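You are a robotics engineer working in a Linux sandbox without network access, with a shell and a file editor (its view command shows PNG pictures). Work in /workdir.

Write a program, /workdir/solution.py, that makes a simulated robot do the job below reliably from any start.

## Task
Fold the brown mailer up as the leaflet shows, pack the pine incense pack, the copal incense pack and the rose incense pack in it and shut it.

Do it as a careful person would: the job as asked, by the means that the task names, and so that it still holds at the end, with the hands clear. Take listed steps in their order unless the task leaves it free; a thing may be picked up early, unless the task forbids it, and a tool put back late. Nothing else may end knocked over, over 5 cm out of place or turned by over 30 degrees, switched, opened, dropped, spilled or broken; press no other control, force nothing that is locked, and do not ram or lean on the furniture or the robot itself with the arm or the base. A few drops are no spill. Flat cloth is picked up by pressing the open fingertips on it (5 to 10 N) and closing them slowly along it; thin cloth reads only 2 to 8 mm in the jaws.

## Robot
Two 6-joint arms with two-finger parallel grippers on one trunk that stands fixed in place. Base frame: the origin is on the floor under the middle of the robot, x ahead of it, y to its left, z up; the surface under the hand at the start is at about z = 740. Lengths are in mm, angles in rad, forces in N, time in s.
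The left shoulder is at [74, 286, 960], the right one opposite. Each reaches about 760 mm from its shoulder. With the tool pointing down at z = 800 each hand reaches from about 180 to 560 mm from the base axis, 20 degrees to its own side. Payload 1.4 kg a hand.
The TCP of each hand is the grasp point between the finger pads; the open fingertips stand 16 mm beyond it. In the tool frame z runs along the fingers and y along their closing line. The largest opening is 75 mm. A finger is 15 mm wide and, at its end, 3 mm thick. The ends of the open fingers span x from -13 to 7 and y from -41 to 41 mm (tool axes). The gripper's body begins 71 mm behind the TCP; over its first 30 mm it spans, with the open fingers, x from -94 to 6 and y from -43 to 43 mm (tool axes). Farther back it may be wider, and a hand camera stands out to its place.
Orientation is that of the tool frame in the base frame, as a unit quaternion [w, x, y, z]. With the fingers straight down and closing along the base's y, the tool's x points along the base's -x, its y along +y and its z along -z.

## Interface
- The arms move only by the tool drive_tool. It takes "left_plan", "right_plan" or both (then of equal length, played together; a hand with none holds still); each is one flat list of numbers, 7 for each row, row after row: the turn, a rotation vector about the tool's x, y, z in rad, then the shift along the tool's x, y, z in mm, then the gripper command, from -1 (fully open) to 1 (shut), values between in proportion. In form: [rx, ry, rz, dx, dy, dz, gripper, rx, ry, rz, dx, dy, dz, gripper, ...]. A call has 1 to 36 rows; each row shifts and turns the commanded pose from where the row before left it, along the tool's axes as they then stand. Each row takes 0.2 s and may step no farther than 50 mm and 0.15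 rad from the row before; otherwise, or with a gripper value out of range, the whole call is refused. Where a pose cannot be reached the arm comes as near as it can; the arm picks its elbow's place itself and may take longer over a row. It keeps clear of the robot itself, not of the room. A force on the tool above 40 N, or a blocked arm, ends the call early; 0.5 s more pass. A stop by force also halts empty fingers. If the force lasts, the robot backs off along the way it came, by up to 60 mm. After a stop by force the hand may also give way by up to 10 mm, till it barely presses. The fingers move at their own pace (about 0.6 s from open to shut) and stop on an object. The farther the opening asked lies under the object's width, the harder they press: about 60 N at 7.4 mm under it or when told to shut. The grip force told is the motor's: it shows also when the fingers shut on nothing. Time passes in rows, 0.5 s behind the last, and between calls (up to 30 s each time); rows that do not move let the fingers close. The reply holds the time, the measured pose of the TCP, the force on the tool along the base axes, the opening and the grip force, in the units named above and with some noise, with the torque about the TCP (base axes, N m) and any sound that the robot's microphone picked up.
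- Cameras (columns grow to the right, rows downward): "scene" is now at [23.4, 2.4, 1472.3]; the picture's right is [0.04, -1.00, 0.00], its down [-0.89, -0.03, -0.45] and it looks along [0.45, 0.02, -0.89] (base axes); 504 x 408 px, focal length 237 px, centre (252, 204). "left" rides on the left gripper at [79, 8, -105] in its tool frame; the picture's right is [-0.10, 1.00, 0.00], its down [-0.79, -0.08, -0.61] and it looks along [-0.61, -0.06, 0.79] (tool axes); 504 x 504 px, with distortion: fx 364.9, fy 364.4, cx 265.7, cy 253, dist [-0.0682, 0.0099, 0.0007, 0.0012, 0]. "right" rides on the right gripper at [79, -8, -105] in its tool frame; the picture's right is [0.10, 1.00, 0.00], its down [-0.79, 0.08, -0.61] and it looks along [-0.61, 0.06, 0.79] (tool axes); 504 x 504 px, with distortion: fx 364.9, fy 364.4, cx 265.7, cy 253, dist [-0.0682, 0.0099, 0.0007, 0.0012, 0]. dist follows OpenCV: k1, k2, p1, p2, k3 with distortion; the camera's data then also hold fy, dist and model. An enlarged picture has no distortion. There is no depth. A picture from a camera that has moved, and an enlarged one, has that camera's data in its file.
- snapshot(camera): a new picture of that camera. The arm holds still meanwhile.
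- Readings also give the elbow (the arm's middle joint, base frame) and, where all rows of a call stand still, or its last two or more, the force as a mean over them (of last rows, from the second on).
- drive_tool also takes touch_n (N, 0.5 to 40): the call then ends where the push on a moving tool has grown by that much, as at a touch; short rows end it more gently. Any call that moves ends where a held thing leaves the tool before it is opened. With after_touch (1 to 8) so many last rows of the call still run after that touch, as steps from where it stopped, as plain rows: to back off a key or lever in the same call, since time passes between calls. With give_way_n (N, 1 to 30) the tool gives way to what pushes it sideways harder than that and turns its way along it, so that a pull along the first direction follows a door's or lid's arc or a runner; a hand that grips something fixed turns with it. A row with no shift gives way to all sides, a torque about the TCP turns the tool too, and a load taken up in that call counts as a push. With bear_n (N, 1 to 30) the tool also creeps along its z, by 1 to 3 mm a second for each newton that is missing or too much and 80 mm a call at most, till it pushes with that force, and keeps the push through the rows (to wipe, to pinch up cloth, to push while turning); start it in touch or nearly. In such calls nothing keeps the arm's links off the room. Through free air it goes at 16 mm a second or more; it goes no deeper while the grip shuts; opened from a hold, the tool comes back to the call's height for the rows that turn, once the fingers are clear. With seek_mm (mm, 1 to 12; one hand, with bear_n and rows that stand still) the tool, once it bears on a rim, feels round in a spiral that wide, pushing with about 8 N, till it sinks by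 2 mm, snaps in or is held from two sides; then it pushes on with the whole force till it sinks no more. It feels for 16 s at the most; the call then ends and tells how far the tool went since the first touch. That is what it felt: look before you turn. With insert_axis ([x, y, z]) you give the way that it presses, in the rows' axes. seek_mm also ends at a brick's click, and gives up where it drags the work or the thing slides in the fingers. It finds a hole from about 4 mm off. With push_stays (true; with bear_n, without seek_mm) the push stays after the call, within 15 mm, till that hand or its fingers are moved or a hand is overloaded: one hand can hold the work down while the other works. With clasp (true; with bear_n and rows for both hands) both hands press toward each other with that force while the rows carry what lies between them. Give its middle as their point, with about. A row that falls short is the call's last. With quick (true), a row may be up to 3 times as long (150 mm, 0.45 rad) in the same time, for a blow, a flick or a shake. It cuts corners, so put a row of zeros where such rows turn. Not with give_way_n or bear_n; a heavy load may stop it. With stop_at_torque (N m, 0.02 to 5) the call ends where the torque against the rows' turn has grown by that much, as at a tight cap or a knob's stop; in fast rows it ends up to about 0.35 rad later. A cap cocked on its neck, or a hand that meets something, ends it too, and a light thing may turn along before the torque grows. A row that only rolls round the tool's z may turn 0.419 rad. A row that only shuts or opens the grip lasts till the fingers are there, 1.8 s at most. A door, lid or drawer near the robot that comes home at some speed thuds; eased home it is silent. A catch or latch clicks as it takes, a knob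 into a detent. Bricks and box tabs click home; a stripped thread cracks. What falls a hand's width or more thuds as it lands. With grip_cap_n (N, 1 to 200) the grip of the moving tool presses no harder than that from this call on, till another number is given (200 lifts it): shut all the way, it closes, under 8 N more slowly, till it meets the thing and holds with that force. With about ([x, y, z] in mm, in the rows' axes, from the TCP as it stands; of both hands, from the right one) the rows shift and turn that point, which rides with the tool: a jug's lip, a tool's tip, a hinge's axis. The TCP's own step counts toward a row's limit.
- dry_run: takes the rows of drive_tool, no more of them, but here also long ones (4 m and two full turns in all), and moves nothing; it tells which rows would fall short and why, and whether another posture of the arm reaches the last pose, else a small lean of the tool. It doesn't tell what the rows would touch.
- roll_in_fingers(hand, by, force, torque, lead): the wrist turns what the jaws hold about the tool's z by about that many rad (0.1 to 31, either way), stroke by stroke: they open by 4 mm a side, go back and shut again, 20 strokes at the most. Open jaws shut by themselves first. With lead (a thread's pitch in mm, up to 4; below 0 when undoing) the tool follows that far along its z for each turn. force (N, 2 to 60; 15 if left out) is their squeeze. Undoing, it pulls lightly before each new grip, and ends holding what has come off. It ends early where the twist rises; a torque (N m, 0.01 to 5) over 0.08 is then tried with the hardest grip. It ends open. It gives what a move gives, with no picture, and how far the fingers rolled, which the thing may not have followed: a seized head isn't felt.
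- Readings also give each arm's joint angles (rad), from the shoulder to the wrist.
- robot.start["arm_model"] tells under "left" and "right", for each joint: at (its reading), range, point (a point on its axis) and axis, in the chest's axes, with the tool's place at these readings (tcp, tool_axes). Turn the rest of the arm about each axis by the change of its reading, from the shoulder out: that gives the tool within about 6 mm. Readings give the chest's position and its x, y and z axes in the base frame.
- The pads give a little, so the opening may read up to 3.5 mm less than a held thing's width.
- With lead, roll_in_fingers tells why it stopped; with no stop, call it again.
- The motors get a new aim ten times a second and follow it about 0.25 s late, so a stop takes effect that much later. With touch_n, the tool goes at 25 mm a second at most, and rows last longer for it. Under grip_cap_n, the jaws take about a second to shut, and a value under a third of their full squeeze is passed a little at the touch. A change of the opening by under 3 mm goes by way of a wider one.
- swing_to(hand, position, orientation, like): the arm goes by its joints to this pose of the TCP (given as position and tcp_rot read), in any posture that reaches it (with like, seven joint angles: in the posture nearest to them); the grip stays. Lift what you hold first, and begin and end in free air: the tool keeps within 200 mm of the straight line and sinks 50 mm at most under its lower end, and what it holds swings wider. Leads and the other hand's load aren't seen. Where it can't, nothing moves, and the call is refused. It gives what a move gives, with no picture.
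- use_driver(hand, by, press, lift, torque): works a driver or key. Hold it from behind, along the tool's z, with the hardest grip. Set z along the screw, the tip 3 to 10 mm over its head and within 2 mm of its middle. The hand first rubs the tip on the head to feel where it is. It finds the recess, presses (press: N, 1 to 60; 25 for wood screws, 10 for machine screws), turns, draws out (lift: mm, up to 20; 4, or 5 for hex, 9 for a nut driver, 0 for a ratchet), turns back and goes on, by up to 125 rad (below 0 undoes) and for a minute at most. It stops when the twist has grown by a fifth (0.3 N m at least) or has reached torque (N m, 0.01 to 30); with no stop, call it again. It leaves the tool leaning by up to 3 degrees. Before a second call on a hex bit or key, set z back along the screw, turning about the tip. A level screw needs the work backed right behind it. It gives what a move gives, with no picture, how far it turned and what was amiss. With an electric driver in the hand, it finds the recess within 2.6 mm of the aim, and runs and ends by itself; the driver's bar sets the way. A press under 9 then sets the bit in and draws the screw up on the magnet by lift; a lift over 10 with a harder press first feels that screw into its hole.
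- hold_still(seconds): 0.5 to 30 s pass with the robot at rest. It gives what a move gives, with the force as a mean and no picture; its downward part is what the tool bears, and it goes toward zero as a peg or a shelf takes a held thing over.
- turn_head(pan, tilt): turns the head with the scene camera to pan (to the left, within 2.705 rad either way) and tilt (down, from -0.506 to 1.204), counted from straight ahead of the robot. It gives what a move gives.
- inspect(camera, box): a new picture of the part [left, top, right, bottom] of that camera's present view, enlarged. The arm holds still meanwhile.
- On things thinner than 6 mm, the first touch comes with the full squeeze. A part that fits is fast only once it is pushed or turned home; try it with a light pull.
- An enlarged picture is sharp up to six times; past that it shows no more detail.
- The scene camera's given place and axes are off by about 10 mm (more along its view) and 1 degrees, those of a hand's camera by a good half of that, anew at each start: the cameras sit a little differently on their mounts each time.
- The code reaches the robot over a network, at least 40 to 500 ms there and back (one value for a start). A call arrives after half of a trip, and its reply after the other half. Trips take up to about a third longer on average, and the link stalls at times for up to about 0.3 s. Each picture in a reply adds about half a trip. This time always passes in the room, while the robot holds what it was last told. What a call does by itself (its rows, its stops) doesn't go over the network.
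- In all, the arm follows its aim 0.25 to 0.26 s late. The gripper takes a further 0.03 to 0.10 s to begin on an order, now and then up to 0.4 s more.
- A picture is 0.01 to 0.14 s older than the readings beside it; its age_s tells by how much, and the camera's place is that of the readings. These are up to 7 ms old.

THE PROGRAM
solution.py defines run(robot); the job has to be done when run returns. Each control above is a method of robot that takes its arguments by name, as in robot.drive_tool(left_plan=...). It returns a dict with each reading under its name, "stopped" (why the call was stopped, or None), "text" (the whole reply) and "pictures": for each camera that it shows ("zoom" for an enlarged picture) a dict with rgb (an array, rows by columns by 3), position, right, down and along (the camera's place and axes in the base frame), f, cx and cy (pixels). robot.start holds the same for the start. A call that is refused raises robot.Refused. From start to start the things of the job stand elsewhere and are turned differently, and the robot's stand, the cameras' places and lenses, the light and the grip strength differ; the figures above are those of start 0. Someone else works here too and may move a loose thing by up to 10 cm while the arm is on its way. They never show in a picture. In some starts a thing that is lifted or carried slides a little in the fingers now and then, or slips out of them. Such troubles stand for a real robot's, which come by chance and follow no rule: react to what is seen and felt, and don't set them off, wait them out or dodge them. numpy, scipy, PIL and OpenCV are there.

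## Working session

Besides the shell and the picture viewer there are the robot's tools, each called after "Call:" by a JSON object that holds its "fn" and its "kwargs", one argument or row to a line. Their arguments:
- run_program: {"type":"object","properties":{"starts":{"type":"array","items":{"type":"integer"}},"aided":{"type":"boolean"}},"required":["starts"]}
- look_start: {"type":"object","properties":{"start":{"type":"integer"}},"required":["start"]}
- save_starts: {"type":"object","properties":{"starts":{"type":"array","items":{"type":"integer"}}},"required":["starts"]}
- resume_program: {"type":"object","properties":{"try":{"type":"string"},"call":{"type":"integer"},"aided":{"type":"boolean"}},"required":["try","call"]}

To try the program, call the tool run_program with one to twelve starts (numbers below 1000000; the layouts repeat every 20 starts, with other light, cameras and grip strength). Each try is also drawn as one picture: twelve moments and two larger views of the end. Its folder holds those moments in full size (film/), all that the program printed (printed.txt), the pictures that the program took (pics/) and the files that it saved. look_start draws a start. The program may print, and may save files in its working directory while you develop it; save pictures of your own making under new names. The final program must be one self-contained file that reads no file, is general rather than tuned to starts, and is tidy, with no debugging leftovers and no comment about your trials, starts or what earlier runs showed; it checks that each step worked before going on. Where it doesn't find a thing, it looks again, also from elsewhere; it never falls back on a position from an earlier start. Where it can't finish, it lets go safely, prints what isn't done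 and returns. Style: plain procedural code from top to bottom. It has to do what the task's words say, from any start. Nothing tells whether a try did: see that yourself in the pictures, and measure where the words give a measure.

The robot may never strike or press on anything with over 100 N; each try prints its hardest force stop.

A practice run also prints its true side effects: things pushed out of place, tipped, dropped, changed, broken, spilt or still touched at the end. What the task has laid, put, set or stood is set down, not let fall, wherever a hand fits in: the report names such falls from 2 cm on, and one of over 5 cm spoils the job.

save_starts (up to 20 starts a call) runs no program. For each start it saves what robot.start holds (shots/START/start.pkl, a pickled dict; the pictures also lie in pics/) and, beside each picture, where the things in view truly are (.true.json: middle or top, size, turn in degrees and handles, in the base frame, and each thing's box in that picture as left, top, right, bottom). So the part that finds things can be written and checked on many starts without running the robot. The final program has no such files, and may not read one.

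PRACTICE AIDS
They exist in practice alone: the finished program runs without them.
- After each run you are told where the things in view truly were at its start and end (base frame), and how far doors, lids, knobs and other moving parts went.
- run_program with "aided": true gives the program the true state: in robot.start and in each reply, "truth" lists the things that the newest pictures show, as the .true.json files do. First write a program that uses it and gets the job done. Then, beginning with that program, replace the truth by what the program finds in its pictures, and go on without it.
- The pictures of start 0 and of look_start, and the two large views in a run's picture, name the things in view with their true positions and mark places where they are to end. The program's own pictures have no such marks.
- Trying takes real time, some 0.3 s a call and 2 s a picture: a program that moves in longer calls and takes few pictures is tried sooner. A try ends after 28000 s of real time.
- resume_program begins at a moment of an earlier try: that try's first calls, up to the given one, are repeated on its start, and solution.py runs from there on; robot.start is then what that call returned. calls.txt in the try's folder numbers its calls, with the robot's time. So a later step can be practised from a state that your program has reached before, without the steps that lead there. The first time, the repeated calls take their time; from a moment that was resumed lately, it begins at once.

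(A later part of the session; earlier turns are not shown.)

```bash
cd /workdir && cat src/f_fold.py
```

```text
# ---------------------------------------------------------------- folding: shared means
# Places and directions are written for the left side and mirrored for the right.

CREASE_STIFFNESS = 0.064
PINCH_PRESS = 24.0
HOLD_PRESS = 24.0


def mirrored(side, point):
    return vec(*point) * (1, SIDE[side], 1)


def mirrored_axes(side, R):
    return frame(mirrored(side, R[:, 2]), mirrored(side, R[:, 0]))


def leaning(side, lean, towards, camera):
    """Tool axes of a hand that leans from upright towards a compass direction (0: the lid, 90: its own side),
    with the camera towards another."""
    return frame(-mirrored(side, (sin(lean) * cos(towards), sin(lean) * sin(towards), cos(lean))),
                 mirrored(side, (cos(camera), sin(camera), 0)))


def box_goal(rig, tip, R, gap=0.0, force=NO_FORCE):
    spin = rz(rig["box"][2])
    return in_room(rig["box"], tip), spin @ R, gap, spin @ force


def tip_in_box(rig, hand):
    return in_box(rig["box"], tip_pose(rig, hand)[0])


def set_after(angle):
    """The angle to which a crease springs back from a fold."""
    return float(np.clip(0.66 * angle - 12, 0, 71))


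def crease_moment(name, rest, angle):
    """What it takes (N mm) to hold a crease that rests at one angle at another."""
    _, crease, outward, outline = PANELS[name]
    ends = [p @ vec(outward[1], outward[0]) for p in np.array(outline) if abs((p - crease) @ outward) < 0.1]
    return CREASE_STIFFNESS * np.ptp(ends) * max(angle - max(rest, set_after(angle)), 0)


def above(goal, height):
    """The same pose without force, drawn back along the fingers until it is this high over the table."""
    tip, R, gap, _ = goal
    return tip - R[:, 2] * (TABLE + height - tip[2]) / -R[2, 2], R, gap, NO_FORCE


def lifted(goal, height):
    return vec(*goal[0][:2], TABLE + height), goal[1], goal[2], NO_FORCE


def hold_down(rig, hand, point, R, press=HOLD_PRESS, hover=14):
    """Pin the mailer to the table with shut fingertips."""
    goal = box_goal(rig, (*point, CARD + 3), R)
    travel(rig, **{hand: lifted(goal, min(110, rig["goal"][hand][0][2] - TABLE))})
    drive(rig, **{hand: [lifted(goal, hover)]})
    settle(rig, hand)
    rig["hold"] = hand, goal, press
    drive(rig, 70, **{hand: [goal, holding(rig, NO_FORCE)]})


def holding(rig, push):
    """The holding hand's goal while the other hand pushes the mailer with this force."""
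    _, (tip, R, gap, _), press = rig["hold"]
    return tip, R, gap, vec(-0.7 * push[0], -0.7 * push[1], -press)


def drive_held(rig, speed, hand, path, **options):
    return drive(rig, speed, **options, **{hand: path, rig["hold"][0]: [holding(rig, goal[3]) for goal in path]})


def let_go(rig, height=110, gap=0.0):
    hand, goal, _ = rig.pop("hold")
    free = goal[0], goal[1], gap, NO_FORCE
    drive(rig, 150, **{hand: [goal, free, lifted(free, max(20, goal[0][2] - TABLE)), lifted(free, height)]})


def stand_aside(rig):
    """Both hands go out of the head camera's way, turning only once they are past the lid."""
    near = {hand: 170 - s * in_box(rig["box"], rig["goal"][hand][0])[1] for hand, s in SIDE.items()}
    if max(near.values()) > 40 and rig["folds"]["back"] > 70:
        drive(rig, 220, **{hand: [moved(rig, hand, rig["goal"][hand], (0, max(way, 0), 0))] for hand, way in near.items()})
    travel(rig, **{hand: (vec(330, rig["box"][1] / 2 + 340 * s, 900), rx(-20 * s) @ DOWN, rig["goal"][hand][2], NO_FORCE)
                   for hand, s in SIDE.items()})


def drag(rig, target, within=(5, 12, 3), hand=None, R=None):
    """Slide the mailer to a place (x, y, turn) with two open fingertips on its floor."""
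    for _ in range(4):
        start = rig["box"]
        if (abs(target - start) < within).all():
            return
        hand = hand or ("left" if start[1] + target[1] > 0 else "right")

        def tips(box, press=0):
            return box_goal({"box": box}, (0, 0, CARD + 2), leaning(hand, 12, 90, 90) if R is None else R, 66.0, vec(0, 0, -press))

        def place():
            tip, R = tip_pose(rig, hand)
            return vec(*tip[:2], np.degrees(np.arctan2(R[1, 0], R[0, 0])))

        travel(rig, **{hand: lifted(tips(start), 120)})
        drive(rig, 160, **{hand: [lifted(tips(start), 16)]})
        drive(rig, 70, **{hand: [tips(start), tips(start, 11)]})
        first, aim = place(), start
        for _ in range(4):
            left = target - rig["box"]
            if (abs(left) < np.multiply(within, 0.4)).all():
                break
            aim = aim + left + 4 * np.r_[unit(left[:2] + 1e-6), 0]
            drive(rig, 70, **{hand: [tips(aim, 11)]})
            rig["box"] = start + place() - first
        drive(rig, 140, **{hand: [tips(rig["box"], 8), tips(rig["box"]), lifted(tips(rig["box"]), 120)]})
        stand_aside(rig)
        locate(rig)
    raise Failed("the mailer could not be moved into reach")


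def pinch_up(rig, side, edge, outward, camera, roll, squeeze):
    """Raise a flat flap: one fingertip pins its crease, the other pinches its edge, and the hand rolls.

    Gives the angle at which the flap then rests, or None if it has slipped."""
    out = vec(*outward, 0)

    def rolled(angle, gap, press, rise=0):
        spin = turn(np.cross(out, (0, 0, 1)), angle)
        inner = vec(*edge, CARD + rise) - out * (71.5 if angle < 0 else 68)
        return box_goal(rig, mirrored(side, inner + spin @ out * (gap or 66) / 2),
                        mirrored_axes(side, spin @ frame((0, 0, -1), (*camera, 0))), gap, vec(0, 0, -press))

    over = rolled(-2.5, 75.0, 0)
    travel(rig, **{side: above(over, 60)})
    drive(rig, **{side: [above(over, 9)]})
    settle(rig, side)
    drive(rig, 70, **{side: [over, rolled(-2.5, 75.0, PINCH_PRESS)]})
    angles, gaps = np.linspace(4, roll, 7), [grip(rig, side, 0.0, squeeze)]
    for part in (angles[:3], angles[3:]):
        drive(rig, 55, **{side: [rolled(a, 0.0, PINCH_PRESS) for a in part]})
        gaps.append(rig["read"][side + "_opening"])
        if gaps[-1] < 59:
            break
    DEBUG("   pinch gaps", gaps); PEEK(rig, side)
    rest = set_after(part[-1])
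    drive(rig, 140, **{side: [rolled((part[-1] + rest) / 2, 0.0, PINCH_PRESS), rolled(rest, 0.0, 10)]})
    grip(rig, side, 75.0)
    last = rolled(rest, 75.0, 0, 2)
    drive(rig, 140, **{side: [last, above(last, 100)]})
    return rest if gaps[-1] >= 59 else None


def push_goal(rig, folds, name, spot, R, moment, lever, riding=(0, 0), clear=0.0):
    """Where shut fingertips push a panel at a flat spot, and with what force.

    While the panel lies flatter than riding[1] degrees its edge, at spot, rides on the fingers riding[0] behind their tips."""
    outward, normal = panel_directions(folds, name)
    back, face = panel_directions(dict(folds, **{name: max(folds[name], riding[1])}), name)
    stand_off = CARD / 2 + clear + 6.3 * abs(face @ R[:, 0]) + 2.7 * abs(face @ R[:, 1])
    tip = on_panel(folds, name, (*spot, CARD / 2)) - riding[0] * back - stand_off * face
    return box_goal(rig, tip, R, 0.0, 0.7 * moment / lever * normal)


def push_fold(rig, hand, name, goal_at, target):
    """Push a panel round to the target angle and ease it back; goal_at gives the hand's goal for an angle and a moment."""
    rest = rig["folds"][name]
    path = [goal_at(a, crease_moment(name, rest, a)) for a in np.linspace(rest, target, int((target - rest) / 12) + 2)]
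    drive_held(rig, 90, hand, path)
    goal, normal = path[-1], unit(path[-1][0] - goal_at(target - 2, crease_moment(name, rest, target))[0])
    for _ in range(3):
        short = (goal[0] - tip_pose(rig, hand)[0]) @ normal
        DEBUG("   push", name, "short %.1f" % short, "miss", in_box(rig["box"], goal[0]) - tip_in_box(rig, hand), rig["read"][hand + "_force"], goal[3])
        if short < 3:
            break
        goal = (*goal[:3], goal[3] + normal * min(0.3 * short, 3))
        drive_held(rig, 90, hand, [goal])
    PEEK(rig, hand)
    rest = max(rest, set_after(target))
    angles = np.linspace(target, rest - 7, int((target - rest) / 15) + 2)[1:]
    drive_held(rig, 160, hand, [goal_at(a, 0.6 * crease_moment(name, rest, a)) for a in angles])
    rig["folds"][name] = rest


def moved(rig, side, goal, step):
    """A goal without force, shifted by a step in the mailer's axes."""
    return goal[0] + rz(rig["box"][2]) @ mirrored(side, step), goal[1], goal[2], NO_FORCE


# ---------------------------------------------------------------- folding the tray

def lift(rig, side, name, *pinch):
    for _ in range(3):
        rest = pinch_up(rig, side, *pinch)
        if rest:
            rig["folds"][name] = rest
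            return
        if "hold" not in rig:
            stand_aside(rig)
            locate(rig)
    raise Failed("the %s wall could not be raised" % name)


def lift_strip(rig, side):
    lift(rig, side, side + " inner", (-24, 260), (0, 1), (-1, 0), 48, 10)


def lift_front(rig, side):
    lift(rig, side, "front", (-118.5, 50), (-1, 0), (0, 1), 40, 14)


def lid_corner_goal(rig, side, angle, moment):
    """Shut fingertips under the lid's far corner, where there is most room, as it carries the back wall along."""
    folds = dict(rig["folds"], back=angle, lid=moment * 0.4 / 13)
    return push_goal(rig, folds, "lid", (211, 84 * SIDE[side]), leaning(side, np.interp(angle, (6, 28), (58, 76)), 100, 190),
                     moment, 160, clear=np.interp(angle, (25, 80), (7, 2)))


def reach_under_lid(rig, side, angle):
    start = lid_corner_goal(rig, side, angle, 0)
    outside = moved(rig, side, start, (-7, 42, 2))
    travel(rig, **{side: lifted(outside, max(110, outside[0][2] - TABLE))})
    drive(rig, 160, **{side: [moved(rig, side, outside, (0, 0, 10))]})
    settle(rig, side)
    drive(rig, 100, **{side: [outside, start]})


def push_lid_up(rig, side, target):
    push_fold(rig, side, "back", lambda angle, moment: lid_corner_goal(rig, side, angle, moment), target)
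    drive(rig, 200, **{side: [moved(rig, side, rig["goal"][side], (0, 110, 0))]})


def lift_back(rig, side):
    """Pressing the raised front wall flat tips the blank, so that the other hand gets under the lid."""
    other = OTHER[side]
    hold_down(rig, other, (-90, -20 * SIDE[side]), leaning(other, 24, 70, 100), 8, 28)
    reach_under_lid(rig, side, 6)
    let_go(rig, 40)
    hold_down(rig, other, (2, 0), leaning(other, 29, 157, 90), 21, 20)
    rig["folds"]["back"] = 6.0
    push_lid_up(rig, side, 102)


def push_front(rig, side, target):
    """One push on the front wall from outside, as deep under its edge as the fingers get."""
    depth = min(71 * sin(rig["folds"]["front"]) - 3, 23)

    def goal_at(angle, moment):
        R = mirrored_axes(side, rx(-22) @ ry(-14) @ rz(-90) @ DOWN)
        return push_goal(rig, dict(rig["folds"], front=angle), "front", (-118.5, 32 * SIDE[side]), R, moment,
                         71 - depth * (angle > 64), (depth, 64))

    outside = moved(rig, side, goal_at(rig["folds"]["front"], 0), (-8 - 0.45 * depth, 0, 0))
    travel(rig, **{side: lifted(outside, 100)})
    drive(rig, 140, **{side: [moved(rig, side, outside, (0, 0, 14))]})
    settle(rig, side)
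    drive(rig, 80, **{side: [outside]})
    push_fold(rig, side, "front", goal_at, target)
    outside = moved(rig, side, rig["goal"][side], (-10, 0, 0))
    drive(rig, 200, **{side: [outside, lifted(outside, 100)]})


def push_ear(rig, side, wall, target):
    """Turn an ear in, from under its edge."""
    name, end = "%s %s ear" % (side, wall), {"front": -1, "back": 1}[wall]
    R = leaning(side, 46, 109, 160) if wall == "back" else leaning(side, 38, 82, 186)

    def goal_at(angle, moment):
        return push_goal(rig, dict(rig["folds"], **{name: angle}), name, (end * 89, 153 * SIDE[side]), R, moment,
                         43 - 16 * (angle > 50), (16, 50))

    start = goal_at(rig["folds"][name], 0)
    outside = moved(rig, side, start, (0, 26, 0))
    travel(rig, **{side: lifted(outside, 110)})
    drive(rig, 160, **{side: [outside]})
    settle(rig, side)
    drive(rig, 90, **{side: [start]})
    push_fold(rig, side, name, goal_at, target)
    outside = moved(rig, side, rig["goal"][side], (0, 22, 5))
    drive(rig, 200, **{side: [outside, above(outside, 110)]})


# The roll of a side wall: the folds of outer wall, top and inner wall; how far from its crease one fingertip touches
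# the inner wall; the hand's lean and opening; the force that it exerts (inwards, upwards).
ROLL = np.array([
    (0, 0, 8, 51, 36, 0, 0, 0), (12, 4, 22, 48, 40, 0, 0.3, 0.6), (30, 8, 36, 48, 47, 20, 0.8, 0.7),
    (46, 9, 40, 52, 53, 75, 1.2, 0.3), (62, 10, 45, 55, 55, 75, 1.5, -0.5), (74, 14, 56, 56, 48, 75, 1.2, -1.5),
    (80, 20, 72, 56, 33, 68, 1.3, -2.8), (83, 26, 86, 55, 26, 59, 1.3, -3.2), (85, 32, 100, 53, 15, 46, 1, -3),
    (88, 42, 113, 50, 3, 28, 0, -1), (90, 70, 107, 48, 0, 12, 0, 0)])


def roll_goal(rig, side, outer, top, inner, reach, lean, gap, inwards, upwards):
    folds = dict(rig["folds"], **{side + " outer": outer, side + " top": top, side + " inner": inner})
    R = rx(-lean * SIDE[side]) @ DOWN
    touch = on_panel(folds, side + " inner", (-31, (191.1 + reach) * SIDE[side], -2.5 * (outer + top + inner < 140)))
    return box_goal(rig, touch + R[:, 1] * SIDE[side] * gap / 2, R, gap, mirrored(side, (0, -inwards, upwards))), folds


def roll_side(rig, side):
    """Raise the outer wall and roll the inner one over the ears until its tab clicks into the floor."""
    path = [roll_goal(rig, side, *row)[0] for row in ROLL]
    outside = moved(rig, side, lifted(path[0], 7), (0, 28, 0))
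    travel(rig, **{side: lifted(outside, 70)})
    drive(rig, 140, **{side: [lifted(outside, 14)]})
    settle(rig, side)
    drive(rig, 70, **{side: [outside, path[0]]})
    drive_held(rig, 70, side, path[1:])
    DEBUG("   roll miss", in_box(rig["box"], path[-1][0]) - tip_in_box(rig, side), live(rig))

    def seated(height, gap, press, tilt=14):
        return box_goal(rig, mirrored(side, (-32, 110, height)), ry(tilt) @ DOWN, gap, vec(0, 0, -press))

    clicks = rig["clicks"]
    drive_held(rig, 70, side, [seated(26, 8.8, 0), seated(7, 8.8, 10)])
    for press in (20, 26, 31):
        drive_held(rig, 60, side, [seated(7, 8.8, press)], pause=1)
        DEBUG("   press", press, tip_in_box(rig, side), rig["read"][side + "_force"], live(rig))
        if rig["clicks"] > clicks:
            break
    rig["folds"].update({"%s %s" % (side, name): 90.0 for name in ("outer", "top", "inner", "front ear", "back ear")})
    drive_held(rig, 120, side, [seated(12, 8.8, 0), seated(16, 26, 0), seated(40, 26, 0, 0), seated(110, 26, 0, -10)])


def front_grip(rig, inner=-47.5, gap=0.0, force=NO_FORCE):
    """Upright jaws astride the front wall, the inner fingertip on the floor."""
    return box_goal(rig, (inner - gap / 2, 20, CARD + 2), frame((0, 0, -1), (0, 1, 0)), gap, vec(*force))


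def keep_front(rig, hand):
    """The hand has the front wall in its jaws: it tells where the mailer is and holds it from now on."""
    drive(rig, 100, pause=1, **{hand: [front_grip(rig, force=(0, 0, -14))]})
    tip, R = tip_pose(rig, hand)
    spin = np.degrees(rotvec(R @ rig["goal"][hand][1].T)[2])
    rig["box"] = vec(*(tip + rz(spin) @ (in_room(rig["box"], (0, 0, 0)) - rig["goal"][hand][0]))[:2], rig["box"][2] + spin)
    DEBUG("   box", rig["box"], rig["read"][hand + "_opening"], live(rig))
    rig["hold"] = hand, front_grip(rig), 20


def square_front(rig):
    """Shut the jaws on the leaning front wall, so that its ears snap under the side walls' tops."""
    over = front_grip(rig, -36, 72.0)
    travel(rig, left=lifted(over, 100))
    settle(rig, "left")
    drive(rig, 110, left=[over, front_grip(rig, -36, 72.0, (0, 0, -8))])
    drive(rig, 35, cap=200, left=[front_grip(rig, -42, 40.0, (-1, 0, -12)), front_grip(rig, -45, 22.0, (-2, 0, -18))])
    for twist, press in ((5, 25), (8, 29), (11, 32), (13, 32)):
        drive(rig, 45, pause=2, left=[front_grip(rig, force=(-twist, 0, -press))])
        tilt = np.degrees(np.arcsin((tip_pose(rig, "left")[1][:, 2] @ rz(rig["box"][2]))[0]))
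        DEBUG("   square", twist, "tilt %.1f" % tilt, tip_in_box(rig, "left"), rig["read"]["left_opening"], live(rig))
        if tilt < 3 and rig["read"]["left_opening"] < 5:
            break
    rig["folds"]["front"] = 90.0
    keep_front(rig, "left")


def take_front(rig, hand):
    over = front_grip(rig, -33.5, 28.0)
    travel(rig, **{hand: lifted(over, 100)})
    settle(rig, hand)
    drive(rig, 130, **{hand: [lifted(over, 12)]})
    grip(rig, hand, 0.0)
    keep_front(rig, hand)


def carry(rig, target):
    """Carry the tray by its front wall to a place (x, y, turn)."""
    hand, start = rig["hold"][0], rig["box"]
    way = [lifted(front_grip({"box": start + (target - start) * share}), CARD + 9) for share in np.linspace(0, 1, 7)]
    drive(rig, 110, **{hand: way})
    settle(rig, hand)
    rig["box"] = np.array(target, float)
    keep_front(rig, hand)


def over_lid(rig, u, gap):
    """The left hand above the upright lid of the mailer that is turned to the left."""
    return in_room(rig["box"], (u, 10, 252)), ry(-24) @ DOWN, gap, NO_FORCE


def square_back(rig):
    """With the lid to the left, push the back wall upright until its ears snap under the side walls' tops."""
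    def pusher(u, force=0):
        return box_goal(rig, (u, -5, 63), leaning("left", 82, 0, 90), 0.0, vec(-force, 0, 0))

    start = 62 + 63 / np.tan(np.radians(rig["folds"]["back"] - 6))
    behind = max(start + 70, 80 + 228 * cos(rig["folds"]["back"] - 6))
    drive(rig, 220, left=[over_lid(rig, behind, 0.0)])
    travel(rig, left=lifted(pusher(behind), 130))
    drive(rig, 160, left=[lifted(pusher(behind - 20), 70), pusher(start + 10)])
    settle(rig, "left")
    drive(rig, 70, left=[pusher(start), pusher(68, 4)], right=[front_grip(rig, force=(0, 0, -28))])
    for force in (13, 18, 22, 26, 30):
        drive(rig, 70, pause=1, left=[pusher(54, force)], right=[front_grip(rig, force=(0.2 * force, 0, -28))])
        width = (tip_in_box(rig, "left") - tip_in_box(rig, "right"))[0]
        DEBUG("   square", force, "width %.1f" % width, tip_in_box(rig, "left"), tip_in_box(rig, "right"), live(rig))
        if width < 96:
            break
    rig["folds"]["back"] = 90.0
    drive(rig, 160, left=[pusher(56), pusher(90), lifted(pusher(130), 130)], right=[front_grip(rig, force=(0, 0, -14))])
```

```bash
cd /workdir && cat src/h_pack.py src/i_shut.py src/e_track.py src/dev.py
```

```text
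# ---------------------------------------------------------------- packing

PACK_GRIP = 14.0
PACK_OFFSET = 10.0


def over_pack(hand, place, height, gap, back=0.0):
    """Jaws across a pack, the camera on the robot's side; the hand leans back as far as its reach asks."""
    heading = (place[2] + 20 * SIDE[hand] + 90) % 180 - 90 - 20 * SIDE[hand]
    spot = vec(*place[:2], heading)
    for lean in range(0, 60, 4):
        R = rz(heading) @ ry(-lean) @ DOWN
        if min(reach_margin(hand, in_room(spot, (PACK_OFFSET, 0, z)) - R @ TIP, R) for z in (5, 100)) > 0.1:
            break
    return in_room(spot, (PACK_OFFSET - back, 0, height)), R, gap, NO_FORCE


def pick_pack(rig, hand, place):
    travel(rig, pause=1, **{hand: over_pack(hand, place, 90, 62.0, 40)})
    view = look(rig, hand)
    seen, match = fit_pack(view, pack_map(view), place)
    DEBUG("   pack", place, seen - place, "%.2f" % match)
    drive(rig, 160, **{hand: [over_pack(hand, seen, 30, 62.0)]})
    settle(rig, hand)
    drive(rig, 100, **{hand: [over_pack(hand, seen, 4, 62.0)]})
    width = grip(rig, hand, 0.0, PACK_GRIP)
    DEBUG("   width", width, tip_pose(rig, hand)[0] - rig["goal"][hand][0])
    drive(rig, 140, pause=1, **{hand: [over_pack(hand, seen, 95, 0.0)]})
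    look(rig, hand)


def put_pack(rig, hand, layer):
    """The hand leans towards the front wall, so that its wrist keeps clear of the upright lid."""
    pitch = np.degrees(np.arccos(min(-rig["goal"][hand][1][2, 2], 1)))
    R = ry(-9 if hand == "right" else -19) @ rz(-90) @ ry(-pitch) @ DOWN
    DEBUG("   pitch", pitch)

    def inside(height, gap):
        return above(box_goal(rig, (5, -PACK_OFFSET, low), R, gap), height)

    low = CARD + 4 + PACK[2] * layer + (11, 7, 7)[layer]
    if hand == "left":
        u, v, _ = in_box(rig["box"], rig["goal"][hand][0])
        drive(rig, 180, left=[moved(rig, hand, rig["goal"][hand], (0, max(290 - v, 0) * (u > -70), 0))])
    travel(rig, 180, **{hand: moved(rig, "left", inside(100, 0.0), (-70, 0, 0) if hand == "right" else (-40, 280, 0))})
    drive(rig, 160, **{hand: [moved(rig, "left", inside(100, 0.0), (-25, 0, 0)), inside(100, 0.0)]})
    settle(rig, hand)
    look(rig, hand)
    drive(rig, 90, **{hand: [inside(low, 0.0)]})
    DEBUG("   put", tip_in_box(rig, hand), rig["read"][hand + "_opening"], live(rig))
    grip(rig, hand, 43.0)
    drive(rig, 120, **{hand: [inside(100, 43.0), moved(rig, "left", inside(100, 43.0), (-50, 0, 0))]})


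# ---------------------------------------------------------------- shutting the lid

def hold_front(rig, hand):
    """Hold the tray by its front wall with a hand that leans to its own side."""
    def goal_at(inner, gap):
        return box_goal(rig, mirrored(hand, (inner - gap / 2, 40, CARD + 4)), ry(-2) @ leaning(hand, 22, 90, 90), gap)

    travel(rig, **{hand: lifted(goal_at(-36, 26.0), 100)})
    settle(rig, hand)
    drive(rig, 130, **{hand: [lifted(goal_at(-36, 26.0), 14)]})
    grip(rig, hand, 0.0)
    rig["hold"] = hand, goal_at(-47.5, 0.0), 14
    drive(rig, 100, **{hand: [holding(rig, NO_FORCE)]})


def fold_wing(rig, side, target=158):
    """One fingertip sweeps the wing round; then the jaws pinch it towards the lid, so far that it stays square."""
    def goal_at(angle, bent=0.0, gap=75.0):
        tip = vec(47.5 - 47 * sin(angle) + 3 * cos(angle) + 1.5 * (cos(angle) > 0) - bent * cos(angle), 102 + 47 * cos(angle) + 2 * sin(angle), 125)
        return box_goal(rig, mirrored(side, tip + (gap / 2, 0, 0)), leaning(side, 72, 90, 90), gap)

    start = moved(rig, side, goal_at(min(rig["folds"][side + " wing"], 80)), (16, 0, 0))
    outside = moved(rig, side, start, (0, 50, 0))
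    travel(rig, **{side: outside})
    settle(rig, side)
    drive(rig, 110, **{side: [start]})
    pinched = 3.1 + 47 * sin(target)
    sweep = [goal_at(angle, 6) for angle in np.arange(max(rig["folds"][side + " wing"], 0), 121, 20)]
    drive(rig, 90, **{side: sweep + [goal_at(135, 3, 52.0)]}); PEEK(rig, 0)
    drive(rig, 50, pause=2, **{side: [goal_at(148, 0, 34.0), goal_at(target, 0, pinched)]})
    DEBUG("   wing", in_box(rig["box"], rig["goal"][side][0]) - tip_in_box(rig, side), rig["read"][side + "_opening"], live(rig))
    drive(rig, 140, **{side: [goal_at(140, 0, 50.0), goal_at(115), goal_at(90), moved(rig, side, goal_at(90), (0, 90, 0))]})
    rig["folds"][side + " wing"] = 0.66 * target - 14


def fold_tuck(rig):
    """Take the tuck flap by its edge and turn it forwards, bearing on the lid so that the box stays put."""
    def goal_at(angle, gap=0.0, press=0, out=0):
        lid = min(angle / 4, 6) * (press > 0)
        R, t = placing(dict(rig["folds"], lid=lid, tuck=angle - lid), "tuck")
        axes = R @ rz(42) @ frame((-1, 0, 0), (0, 1, 0))
        return box_goal(rig, R @ (250, 25, CARD / 2) + t - out * axes[:, 2], axes, gap, vec(0, 0, -press))

    rest = rig["folds"]["tuck"]
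    travel(rig, left=moved(rig, "left", goal_at(rest, 44.0, 0, 60), (0, 100, 0)))
    drive(rig, 160, left=[goal_at(rest, 44.0, 0, 50)])
    settle(rig, "left")
    drive(rig, 110, left=[goal_at(rest, 44.0)])
    DEBUG("   tuck", grip(rig, "left", 0.0, 30), live(rig))
    drive(rig, 80, pause=1, left=[goal_at(angle, 0.0, 7) for angle in np.linspace(rest, 106, 9)])
    DEBUG("   tuck", in_box(rig["box"], rig["goal"]["left"][0]) - tip_in_box(rig, "left"), rig["read"]["left_opening"], live(rig))
    rest = rig["folds"]["tuck"] = max(rest, set_after(96))
    drive(rig, 120, left=[goal_at(90, 0.0, 7), goal_at(70, 0.0, 6), goal_at(rest, 0.0)])
    grip(rig, "left", 40.0)
    drive(rig, 160, left=[goal_at(rest, 40.0, 0, 60)])


def cradle_goal(rig, lid, tuck, on_tuck, pitch, gap=None):
    """Jaws astride the ridge between lid and tuck flap, one fingertip on each."""
    folds = dict(rig["folds"], back=90.0, lid=lid, tuck=tuck)
    R = ry(-pitch) @ frame((0, 0, -1), (0, 1, 0))
    front = on_panel(folds, "tuck", (210.6 + on_tuck, 0, 0))
    face = panel_directions(folds, "lid")[1]
    width = (on_panel(folds, "lid", (160, 0, 0)) - front) @ face / (R[:, 1] @ face)
    return box_goal(rig, front + R[:, 1] * (gap or width) / 2, R, gap or width)


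def lid_goal(rig, lid, radius, press=0):
    """Open jaws whose far fingertip bears on the lid at a radius from its crease."""
    R = ry(3) @ frame((0, 0, -1), (0, 1, 0))
    touch = on_panel(dict(rig["folds"], back=90.0, lid=lid), "lid", (118.7 + radius, 0, 0))
    return box_goal(rig, touch - R[:, 1] * 37.5, R, 75.0, vec(0, 0, -press))


def lower_lid(rig):
    """The jaws bend the tuck flap in and bring the lid down, so that the flap goes in behind the front wall."""
    start = cradle_goal(rig, 0, rig["folds"]["tuck"] - 8, 42, 10, 66.0)
    travel(rig, left=lifted(start, 240))
    drive(rig, 120, left=[start])
    settle(rig, "left")
    drive(rig, 70, left=[cradle_goal(rig, 0, 75, 46, 6, 62.0), cradle_goal(rig, 2, 98, 48, 2, 58.0), cradle_goal(rig, 5, 114, 48, 0)])
    DEBUG("   cradle", in_box(rig["box"], rig["goal"]["left"][0]) - tip_in_box(rig, "left"), live(rig))
    for lid, pitch in ((16, 0), (26, 2), (36, 7), (45, 13), (52, 17), (57, 19)):
        drive(rig, 60, left=[cradle_goal(rig, lid, 116 - 0.7 * max(lid - 50, 0), 50, pitch)])
        DEBUG("   cradle", lid, in_box(rig["box"], rig["goal"]["left"][0]) - tip_in_box(rig, "left"), rig["read"]["left_opening"], live(rig))
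    for lid, press in ((62, 2), (75, 4), (90, 8)):
        drive(rig, 60, left=[lid_goal(rig, lid, 42, press)])
        DEBUG("   lid", lid, in_box(rig["box"], rig["goal"]["left"][0]) - tip_in_box(rig, "left"), live(rig))
    drive(rig, 100, left=[lifted(lid_goal(rig, 90, 42), 130)])
    rig["folds"].update(lid=88.0, tuck=90.0)


# ---------------------------------------------------------------- following the mailer as it is folded

def rim_points(step=6.0):
    """For each panel, flat points along its outline (which runs clockwise) and their outward directions."""
    rims = {}
    for name, (_, _, _, outline) in PANELS.items():
        corners, points, outward = np.array(outline, float), [], []
        for a, b in zip(corners, np.roll(corners, -1, 0)):
            length = np.linalg.norm(b - a)
            tx, ty = (b - a) / length
            for s in np.arange(4, length - 3.9, step):
                points.append((*(a + vec(tx, ty) * s), CARD / 2))
                outward.append((-ty, tx, 0))
        rims[name] = np.array(points), np.array(outward)
    return rims


RIMS = rim_points()


def shadow_of(view, box, folds):
    """The pixels that the mailer covers."""
    mask = np.zeros(view["light"].shape, np.uint8)
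    for name, (R, t) in placings(folds).items():
        outline = np.array(PANELS[name][3])
        for z in (0, CARD):
            corners = project(view, in_room(box, np.c_[outline, np.full(len(outline), z)] @ R.T + t))
            cv2.fillPoly(mask, [np.round(16 * corners).astype(np.int32)], 1, shift=4)
    return mask


def skyline_edges(view, box, folds, reach):
    """Where the mailer's outline meets the table in a picture: for each panel its flat points, their pixels and normals."""
    mask, kinds, edges = shadow_of(view, box, folds).astype(np.float32), card_map(view), {}
    steps = np.arange(-reach - 5, reach + 5.1, 0.5)
    for name, (R, t) in placings(folds).items():
        flat, outward = RIMS[name]

        def pixels(points):
            return project(view, in_room(box, points @ R.T + t))

        at = pixels(flat)
        along = unit(pixels(flat + np.cross((0, 0, 1), outward)) - at + 1e-9)
        across = pixels(flat + outward) - at
        across = unit(across - along * (across * along).sum(1, keepdims=True) + 1e-9)
        flat = flat + np.sign(((pixels(flat + (0, 0, 1)) - at) * across).sum(1))[:, None] * (0, 0, CARD / 2)
        at = pixels(flat)
        line = at[:, None] + across[:, None] * steps[None, :, None]
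        red, kind = sample(view["red"], line), sample(kinds, line, 0)
        fits = np.where((kind[:, 3:-17] > 0.5) & (kind[:, 20:] < -0.5), np.nan_to_num(red[:, 8:-12] - red[:, 12:-8]), 0)
        found = (fits.max(1) > 0.08) & (sum(sample(mask, at + k * across, 1) for k in (3, 6, 9)) < 0.3)
        edges[name] = flat[found], (at + across * steps[10:-10][fits.argmax(1), None])[found], across[found]
    return edges


def skyline_misses(view, box, folds, edges):
    return np.concatenate([edge_misses(view, box, (edges[name][0] @ R.T + t, *edges[name][1:]))
                           for name, (R, t) in placings(folds).items()])


def fit_mailer(view, box, folds, unsure):
    """The mailer's place and the folds that best explain a picture, and the share of the picture's card that they miss."""
    kinds = np.where(card_map(view) > 0, 1, np.where(view["light"] > 4.2, -1, card_map(view)))
    hollow = project(view, in_room(box, [(u, v, z) for u in (-40, 44) for v in (-104, 104) for z in (0, 56)]))
    cv2.fillConvexPoly(kinds, cv2.convexHull(hollow.astype(np.int32)), 0)
    names = list(unsure) + [name for name in folds if name not in unsure and name != "floor"]
    start = np.r_[box, [folds[name] for name in names]]

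    def state(x):
        return x[:3], dict(folds, **dict(zip(names, x[3:])))

    def overlap(x):
        return kinds[shadow_of(view, *state(x)) > 0].sum() - 1.5 * abs(x - start).sum()

    x, steps = start, np.eye(len(start))
    for scale in (1, 0.5, 0.25, 0.25):
        for k in range(3 + len(unsure)):
            tries = np.arange(-3, 4) * (8, 8, 3)[k] if k < 3 else np.arange(-5, 6) * 12
            x = max((x + steps[k] * scale * move for move in tries), key=overlap)
    spread = np.r_[100, 100, 100, [15] * len(unsure), [2] * (len(names) - len(unsure))]
    for reach in (10, 6, 3):
        edges, before = skyline_edges(view, *state(x), reach), np.where(spread > 2, x, start)
        x = least_squares(lambda x: np.r_[skyline_misses(view, *state(x[1:]), edges) + x[0], (x[1:] - before) / spread, 3 * x[0]],
                          np.r_[0, x], loss="soft_l1", f_scale=reach / 6, max_nfev=6).x[1:]
    inside = cv2.erode(shadow_of(view, *state(x)), np.ones((5, 5), np.uint8)) > 0
    return *state(x), (kinds[inside] < 0).mean()


def locate(rig, *unsure):
    """Measure the place of the partly folded mailer anew, and the folds named."""
    view = look_down(rig, in_room(rig["box"], (30, 0, 40)), 310)
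    box, folds, missed = fit_mailer(view, rig["box"], rig["folds"], unsure)
    DEBUG("   locate", box - rig["box"], {name: round(folds[name], 1) for name in unsure}, "missed %.3f" % missed); KEEP(rig, view, unsure)
    rig["box"] = box
    rig["folds"].update({name: folds[name] for name in unsure})

import pickle, os
from PIL import Image
np.set_printoptions(precision=1, suppress=True, linewidth=200)
DEBUG = print
START = {}
def key_of(robot): return "%.1f_%.1f_%.1f" % tuple(robot.start["pictures"]["scene"]["position"])
def cached(robot):
    rig = new_rig(robot); import glob
    old, _ = pickle.load(open("/workdir/state/cal_" + key_of(robot) + ".pkl", "rb"))
    for k in ("cal", "scene", "box"): rig[k] = old[k]
    centre_on_arms(rig); RIG[0] = rig
    return rig
def resumed(robot, start, box, **folds):
    rig = new_rig(type("S", (), {"start": pickle.load(open("/workdir/shots/%d/start.pkl" % start, "rb"))}))
    key = key_of(rig["robot"]); rig["robot"] = robot; rig["read"] = robot.hold_still(seconds=0.5)
    old, _ = pickle.load(open("/workdir/state/cal_" + key + ".pkl", "rb"))
    for k in ("cal", "scene", "box"): rig[k] = old[k]
    centre_on_arms(rig); RIG[0] = rig; rig["box"] = vec(*box); rig["folds"].update({k.replace("_", " "): v for k, v in folds.items()})
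    for h in SIDE: restart_from_here(rig, h, rig["read"][h + "_opening"])
    return rig
LONG = {"front wall": "front", "back wall": "back", "lid": "lid", "tuck flap": "tuck"}
for _s in ("left", "right"):
    for _n, _k in (("front ear", "front ear"), ("back ear", "back ear"), ("outer wall", "outer"), ("wall top", "top"), ("inner wall", "inner"), ("lid wing", "wing")):
        LONG[_s + " " + _n] = _s + " " + _k
def take(rig, T):
    for n, t in T.items():
        if "now" in t and n[13:] in LONG: rig["folds"][LONG[n[13:]]] = t["now"]
def live(rig):
    T = {t["name"]: t for t in rig["read"].get("truth", [])}; m = T.get("brown mailer")
    return " ".join("%s=%.1f" % (SHORT[n[13:]], t["now"]) for n, t in sorted(T.items()) if "now" in t and n[13:] in SHORT and abs(t["now"]) > 0.6) + (" | %.0f %.0f %.0f yaw %.0f tilt %.0f" % (*m["centre"], m["yaw"], m["tilt"]) if m else "")
def PEEK(rig, hand): print("      live", live(rig))
def learn(rig): take(rig, {t["name"]: t for t in rig["read"].get("truth", [])})
def focus(rig, at, half=120): truth(rig, "focus", at=at, half=half)
def sync(rig, tag=""):
    take(rig, truth(rig, "%s %.0fs" % (tag, rig["read"]["time"]), half=200))
    import json, glob; TRUE.append((tag, rig["box"].copy(), dict(rig["folds"]), rig["scene"].copy())); pickle.dump(TRUE, open("true.pkl", "wb"))
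TRUE = []
def save(rig, name, **extra):
    pickle.dump(({k: v for k, v in rig.items() if k != "robot"}, extra), open(name + ".pkl", "wb"))
def load(robot, path):
    rig, extra = pickle.load(open("/workdir/runs/" + path + ".pkl", "rb"))
    rig["robot"] = robot; RIG[0] = rig; rig.setdefault("clicks", 0)
    if "goal" not in rig: rig["goal"] = {h: park_pose(h) for h in SIDE}
    if "box" in extra: rig["box"] = extra["box"]
    return rig, extra
SHORT = {"front wall": "F", "back wall": "B", "lid": "LID", "tuck flap": "TUCK"}
for _s in ("left", "right"):
    for _n, _k in (("front ear", "fe"), ("back ear", "be"), ("outer wall", "o"), ("wall top", "t"), ("inner wall", "i"), ("lid wing", "w")):
        SHORT[_s + " " + _n] = _s[0].upper() + _k
def truth(rig, tag="", cams=("scene",), at=None, half=260):
    T = {}
    for c in cams:
        if c == "scene":
            whole = shifted(rig["head"], rig["scene"])
            centre = in_room(rig["box"], (30, 0, 40) if at is None else at)
            x, y = project(whole, centre)
            w = half * whole["f"][0] / ((centre - whole["p"]) @ whole["R"][:, 2])
            r = rig["robot"].inspect(camera="scene", box=[int(x - w), int(y - 0.81 * w), int(x + w), int(y + 0.81 * w)])
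        else:
            r = rig["robot"].snapshot(camera=c)
        for t in r.get("truth", []): T[t["name"]] = t
    o = " ".join("%s=%.1f" % (SHORT[n[13:]], t["now"]) for n, t in sorted(T.items()) if "now" in t and n[13:] in SHORT and abs(t["now"]) > 0.6)
    m = T.get("brown mailer")
    print(tag, "|", o, "|", "%.0f %.0f %.0f yaw %.0f tilt %.0f" % (*m["centre"], m["yaw"], m["tilt"]) if m else "")
    return T
def state(rig, h, tag=""):
    p, R = tip_pose(rig, h)
    print(tag, h, "aim", in_box(rig["box"], rig["goal"][h][0]), "at", in_box(rig["box"], p), "F", rig["read"][h + "_force"], "gap", rig["read"][h + "_opening"], rig["read"]["stopped"] or "", rig["read"].get("sound", ""))
def bp(rig, p, R, gap=0.0, F=(0, 0, 0)):
    return in_room(rig["box"], p), rz(rig["box"][2]) @ R, gap, rz(rig["box"][2]) @ F
LOG = []
_drive = drive
STRICT = [True]
def drive(rig, *a, **k):
    ok = _drive(rig, *a, **k)
    known = ("time", "left_", "right_", "chest", "head", "left joints", "right joints", "stops so far")
    for line in rig["read"]["text"].split("\n"):
        if not line.startswith(known): print("   !!", line[:170])
    if not ok and STRICT[0]:
        state(rig, "left"); state(rig, "right"); sync(rig, "abort"); raise Failed("drive")
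    return ok

def swing(rig, h, g): return travel(rig, **{h: g})
def fg(rig, p, R, gap, side, F=(0, 0, 0)):
    return bp(rig, vec(*p) - R @ (0, side * gap / 2, 0), R, gap, F)

def fstate(rig, h, side, tag=""):
    p, R = tip_pose(rig, h); g = rig["goal"][h]
    print(tag, h[0], "aim", in_box(rig["box"], g[0] + g[1] @ (0, side * g[2] / 2, 0)), "at", in_box(rig["box"], p + R @ (0, side * g[2] / 2, 0)), "F", rig["read"][h + "_force"], "gap", rig["read"][h + "_opening"], rig["read"]["stopped"] or "", end=" ")


class Spy:
    def __init__(s, robot): s.r = robot; s.log = []
    def __getattr__(s, n): return getattr(s.r, n)
    def drive_tool(s, **k):
        r = s.r.drive_tool(**k); rig = RIG[0]
        s.log.append((k, {n: v for n, v in r.items() if n not in ("pictures", "truth")}, dict(rig["aim"]), dict(rig["goal"]))); return r
RIG = [None]
def run(robot):
    robot = Spy(robot)
    try: main(robot)
    except Exception as e:
        import traceback; print("EXC", repr(e), [(f.name, f.lineno) for f in traceback.extract_tb(e.__traceback__)][1:5])
    pickle.dump(robot.log, open("log.pkl", "wb"))

def which(robot):
    import glob
    for f in glob.glob("/workdir/shots/*/start.pkl"):
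        if np.allclose(pickle.load(open(f, "rb"))["pictures"]["scene"]["position"], robot.start["pictures"]["scene"]["position"]): return int(f.split("/")[-2])

KEPT = []
def KEEP(rig, view, unsure):
    KEPT.append((rig["read"]["time"], {k: view[k] for k in ("p", "R", "f", "c", "dist", "rgb")}, rig["box"].copy(), dict(rig["folds"]), unsure, rig["read"].get("truth"))); pickle.dump(KEPT, open("kept.pkl", "wb"))
```

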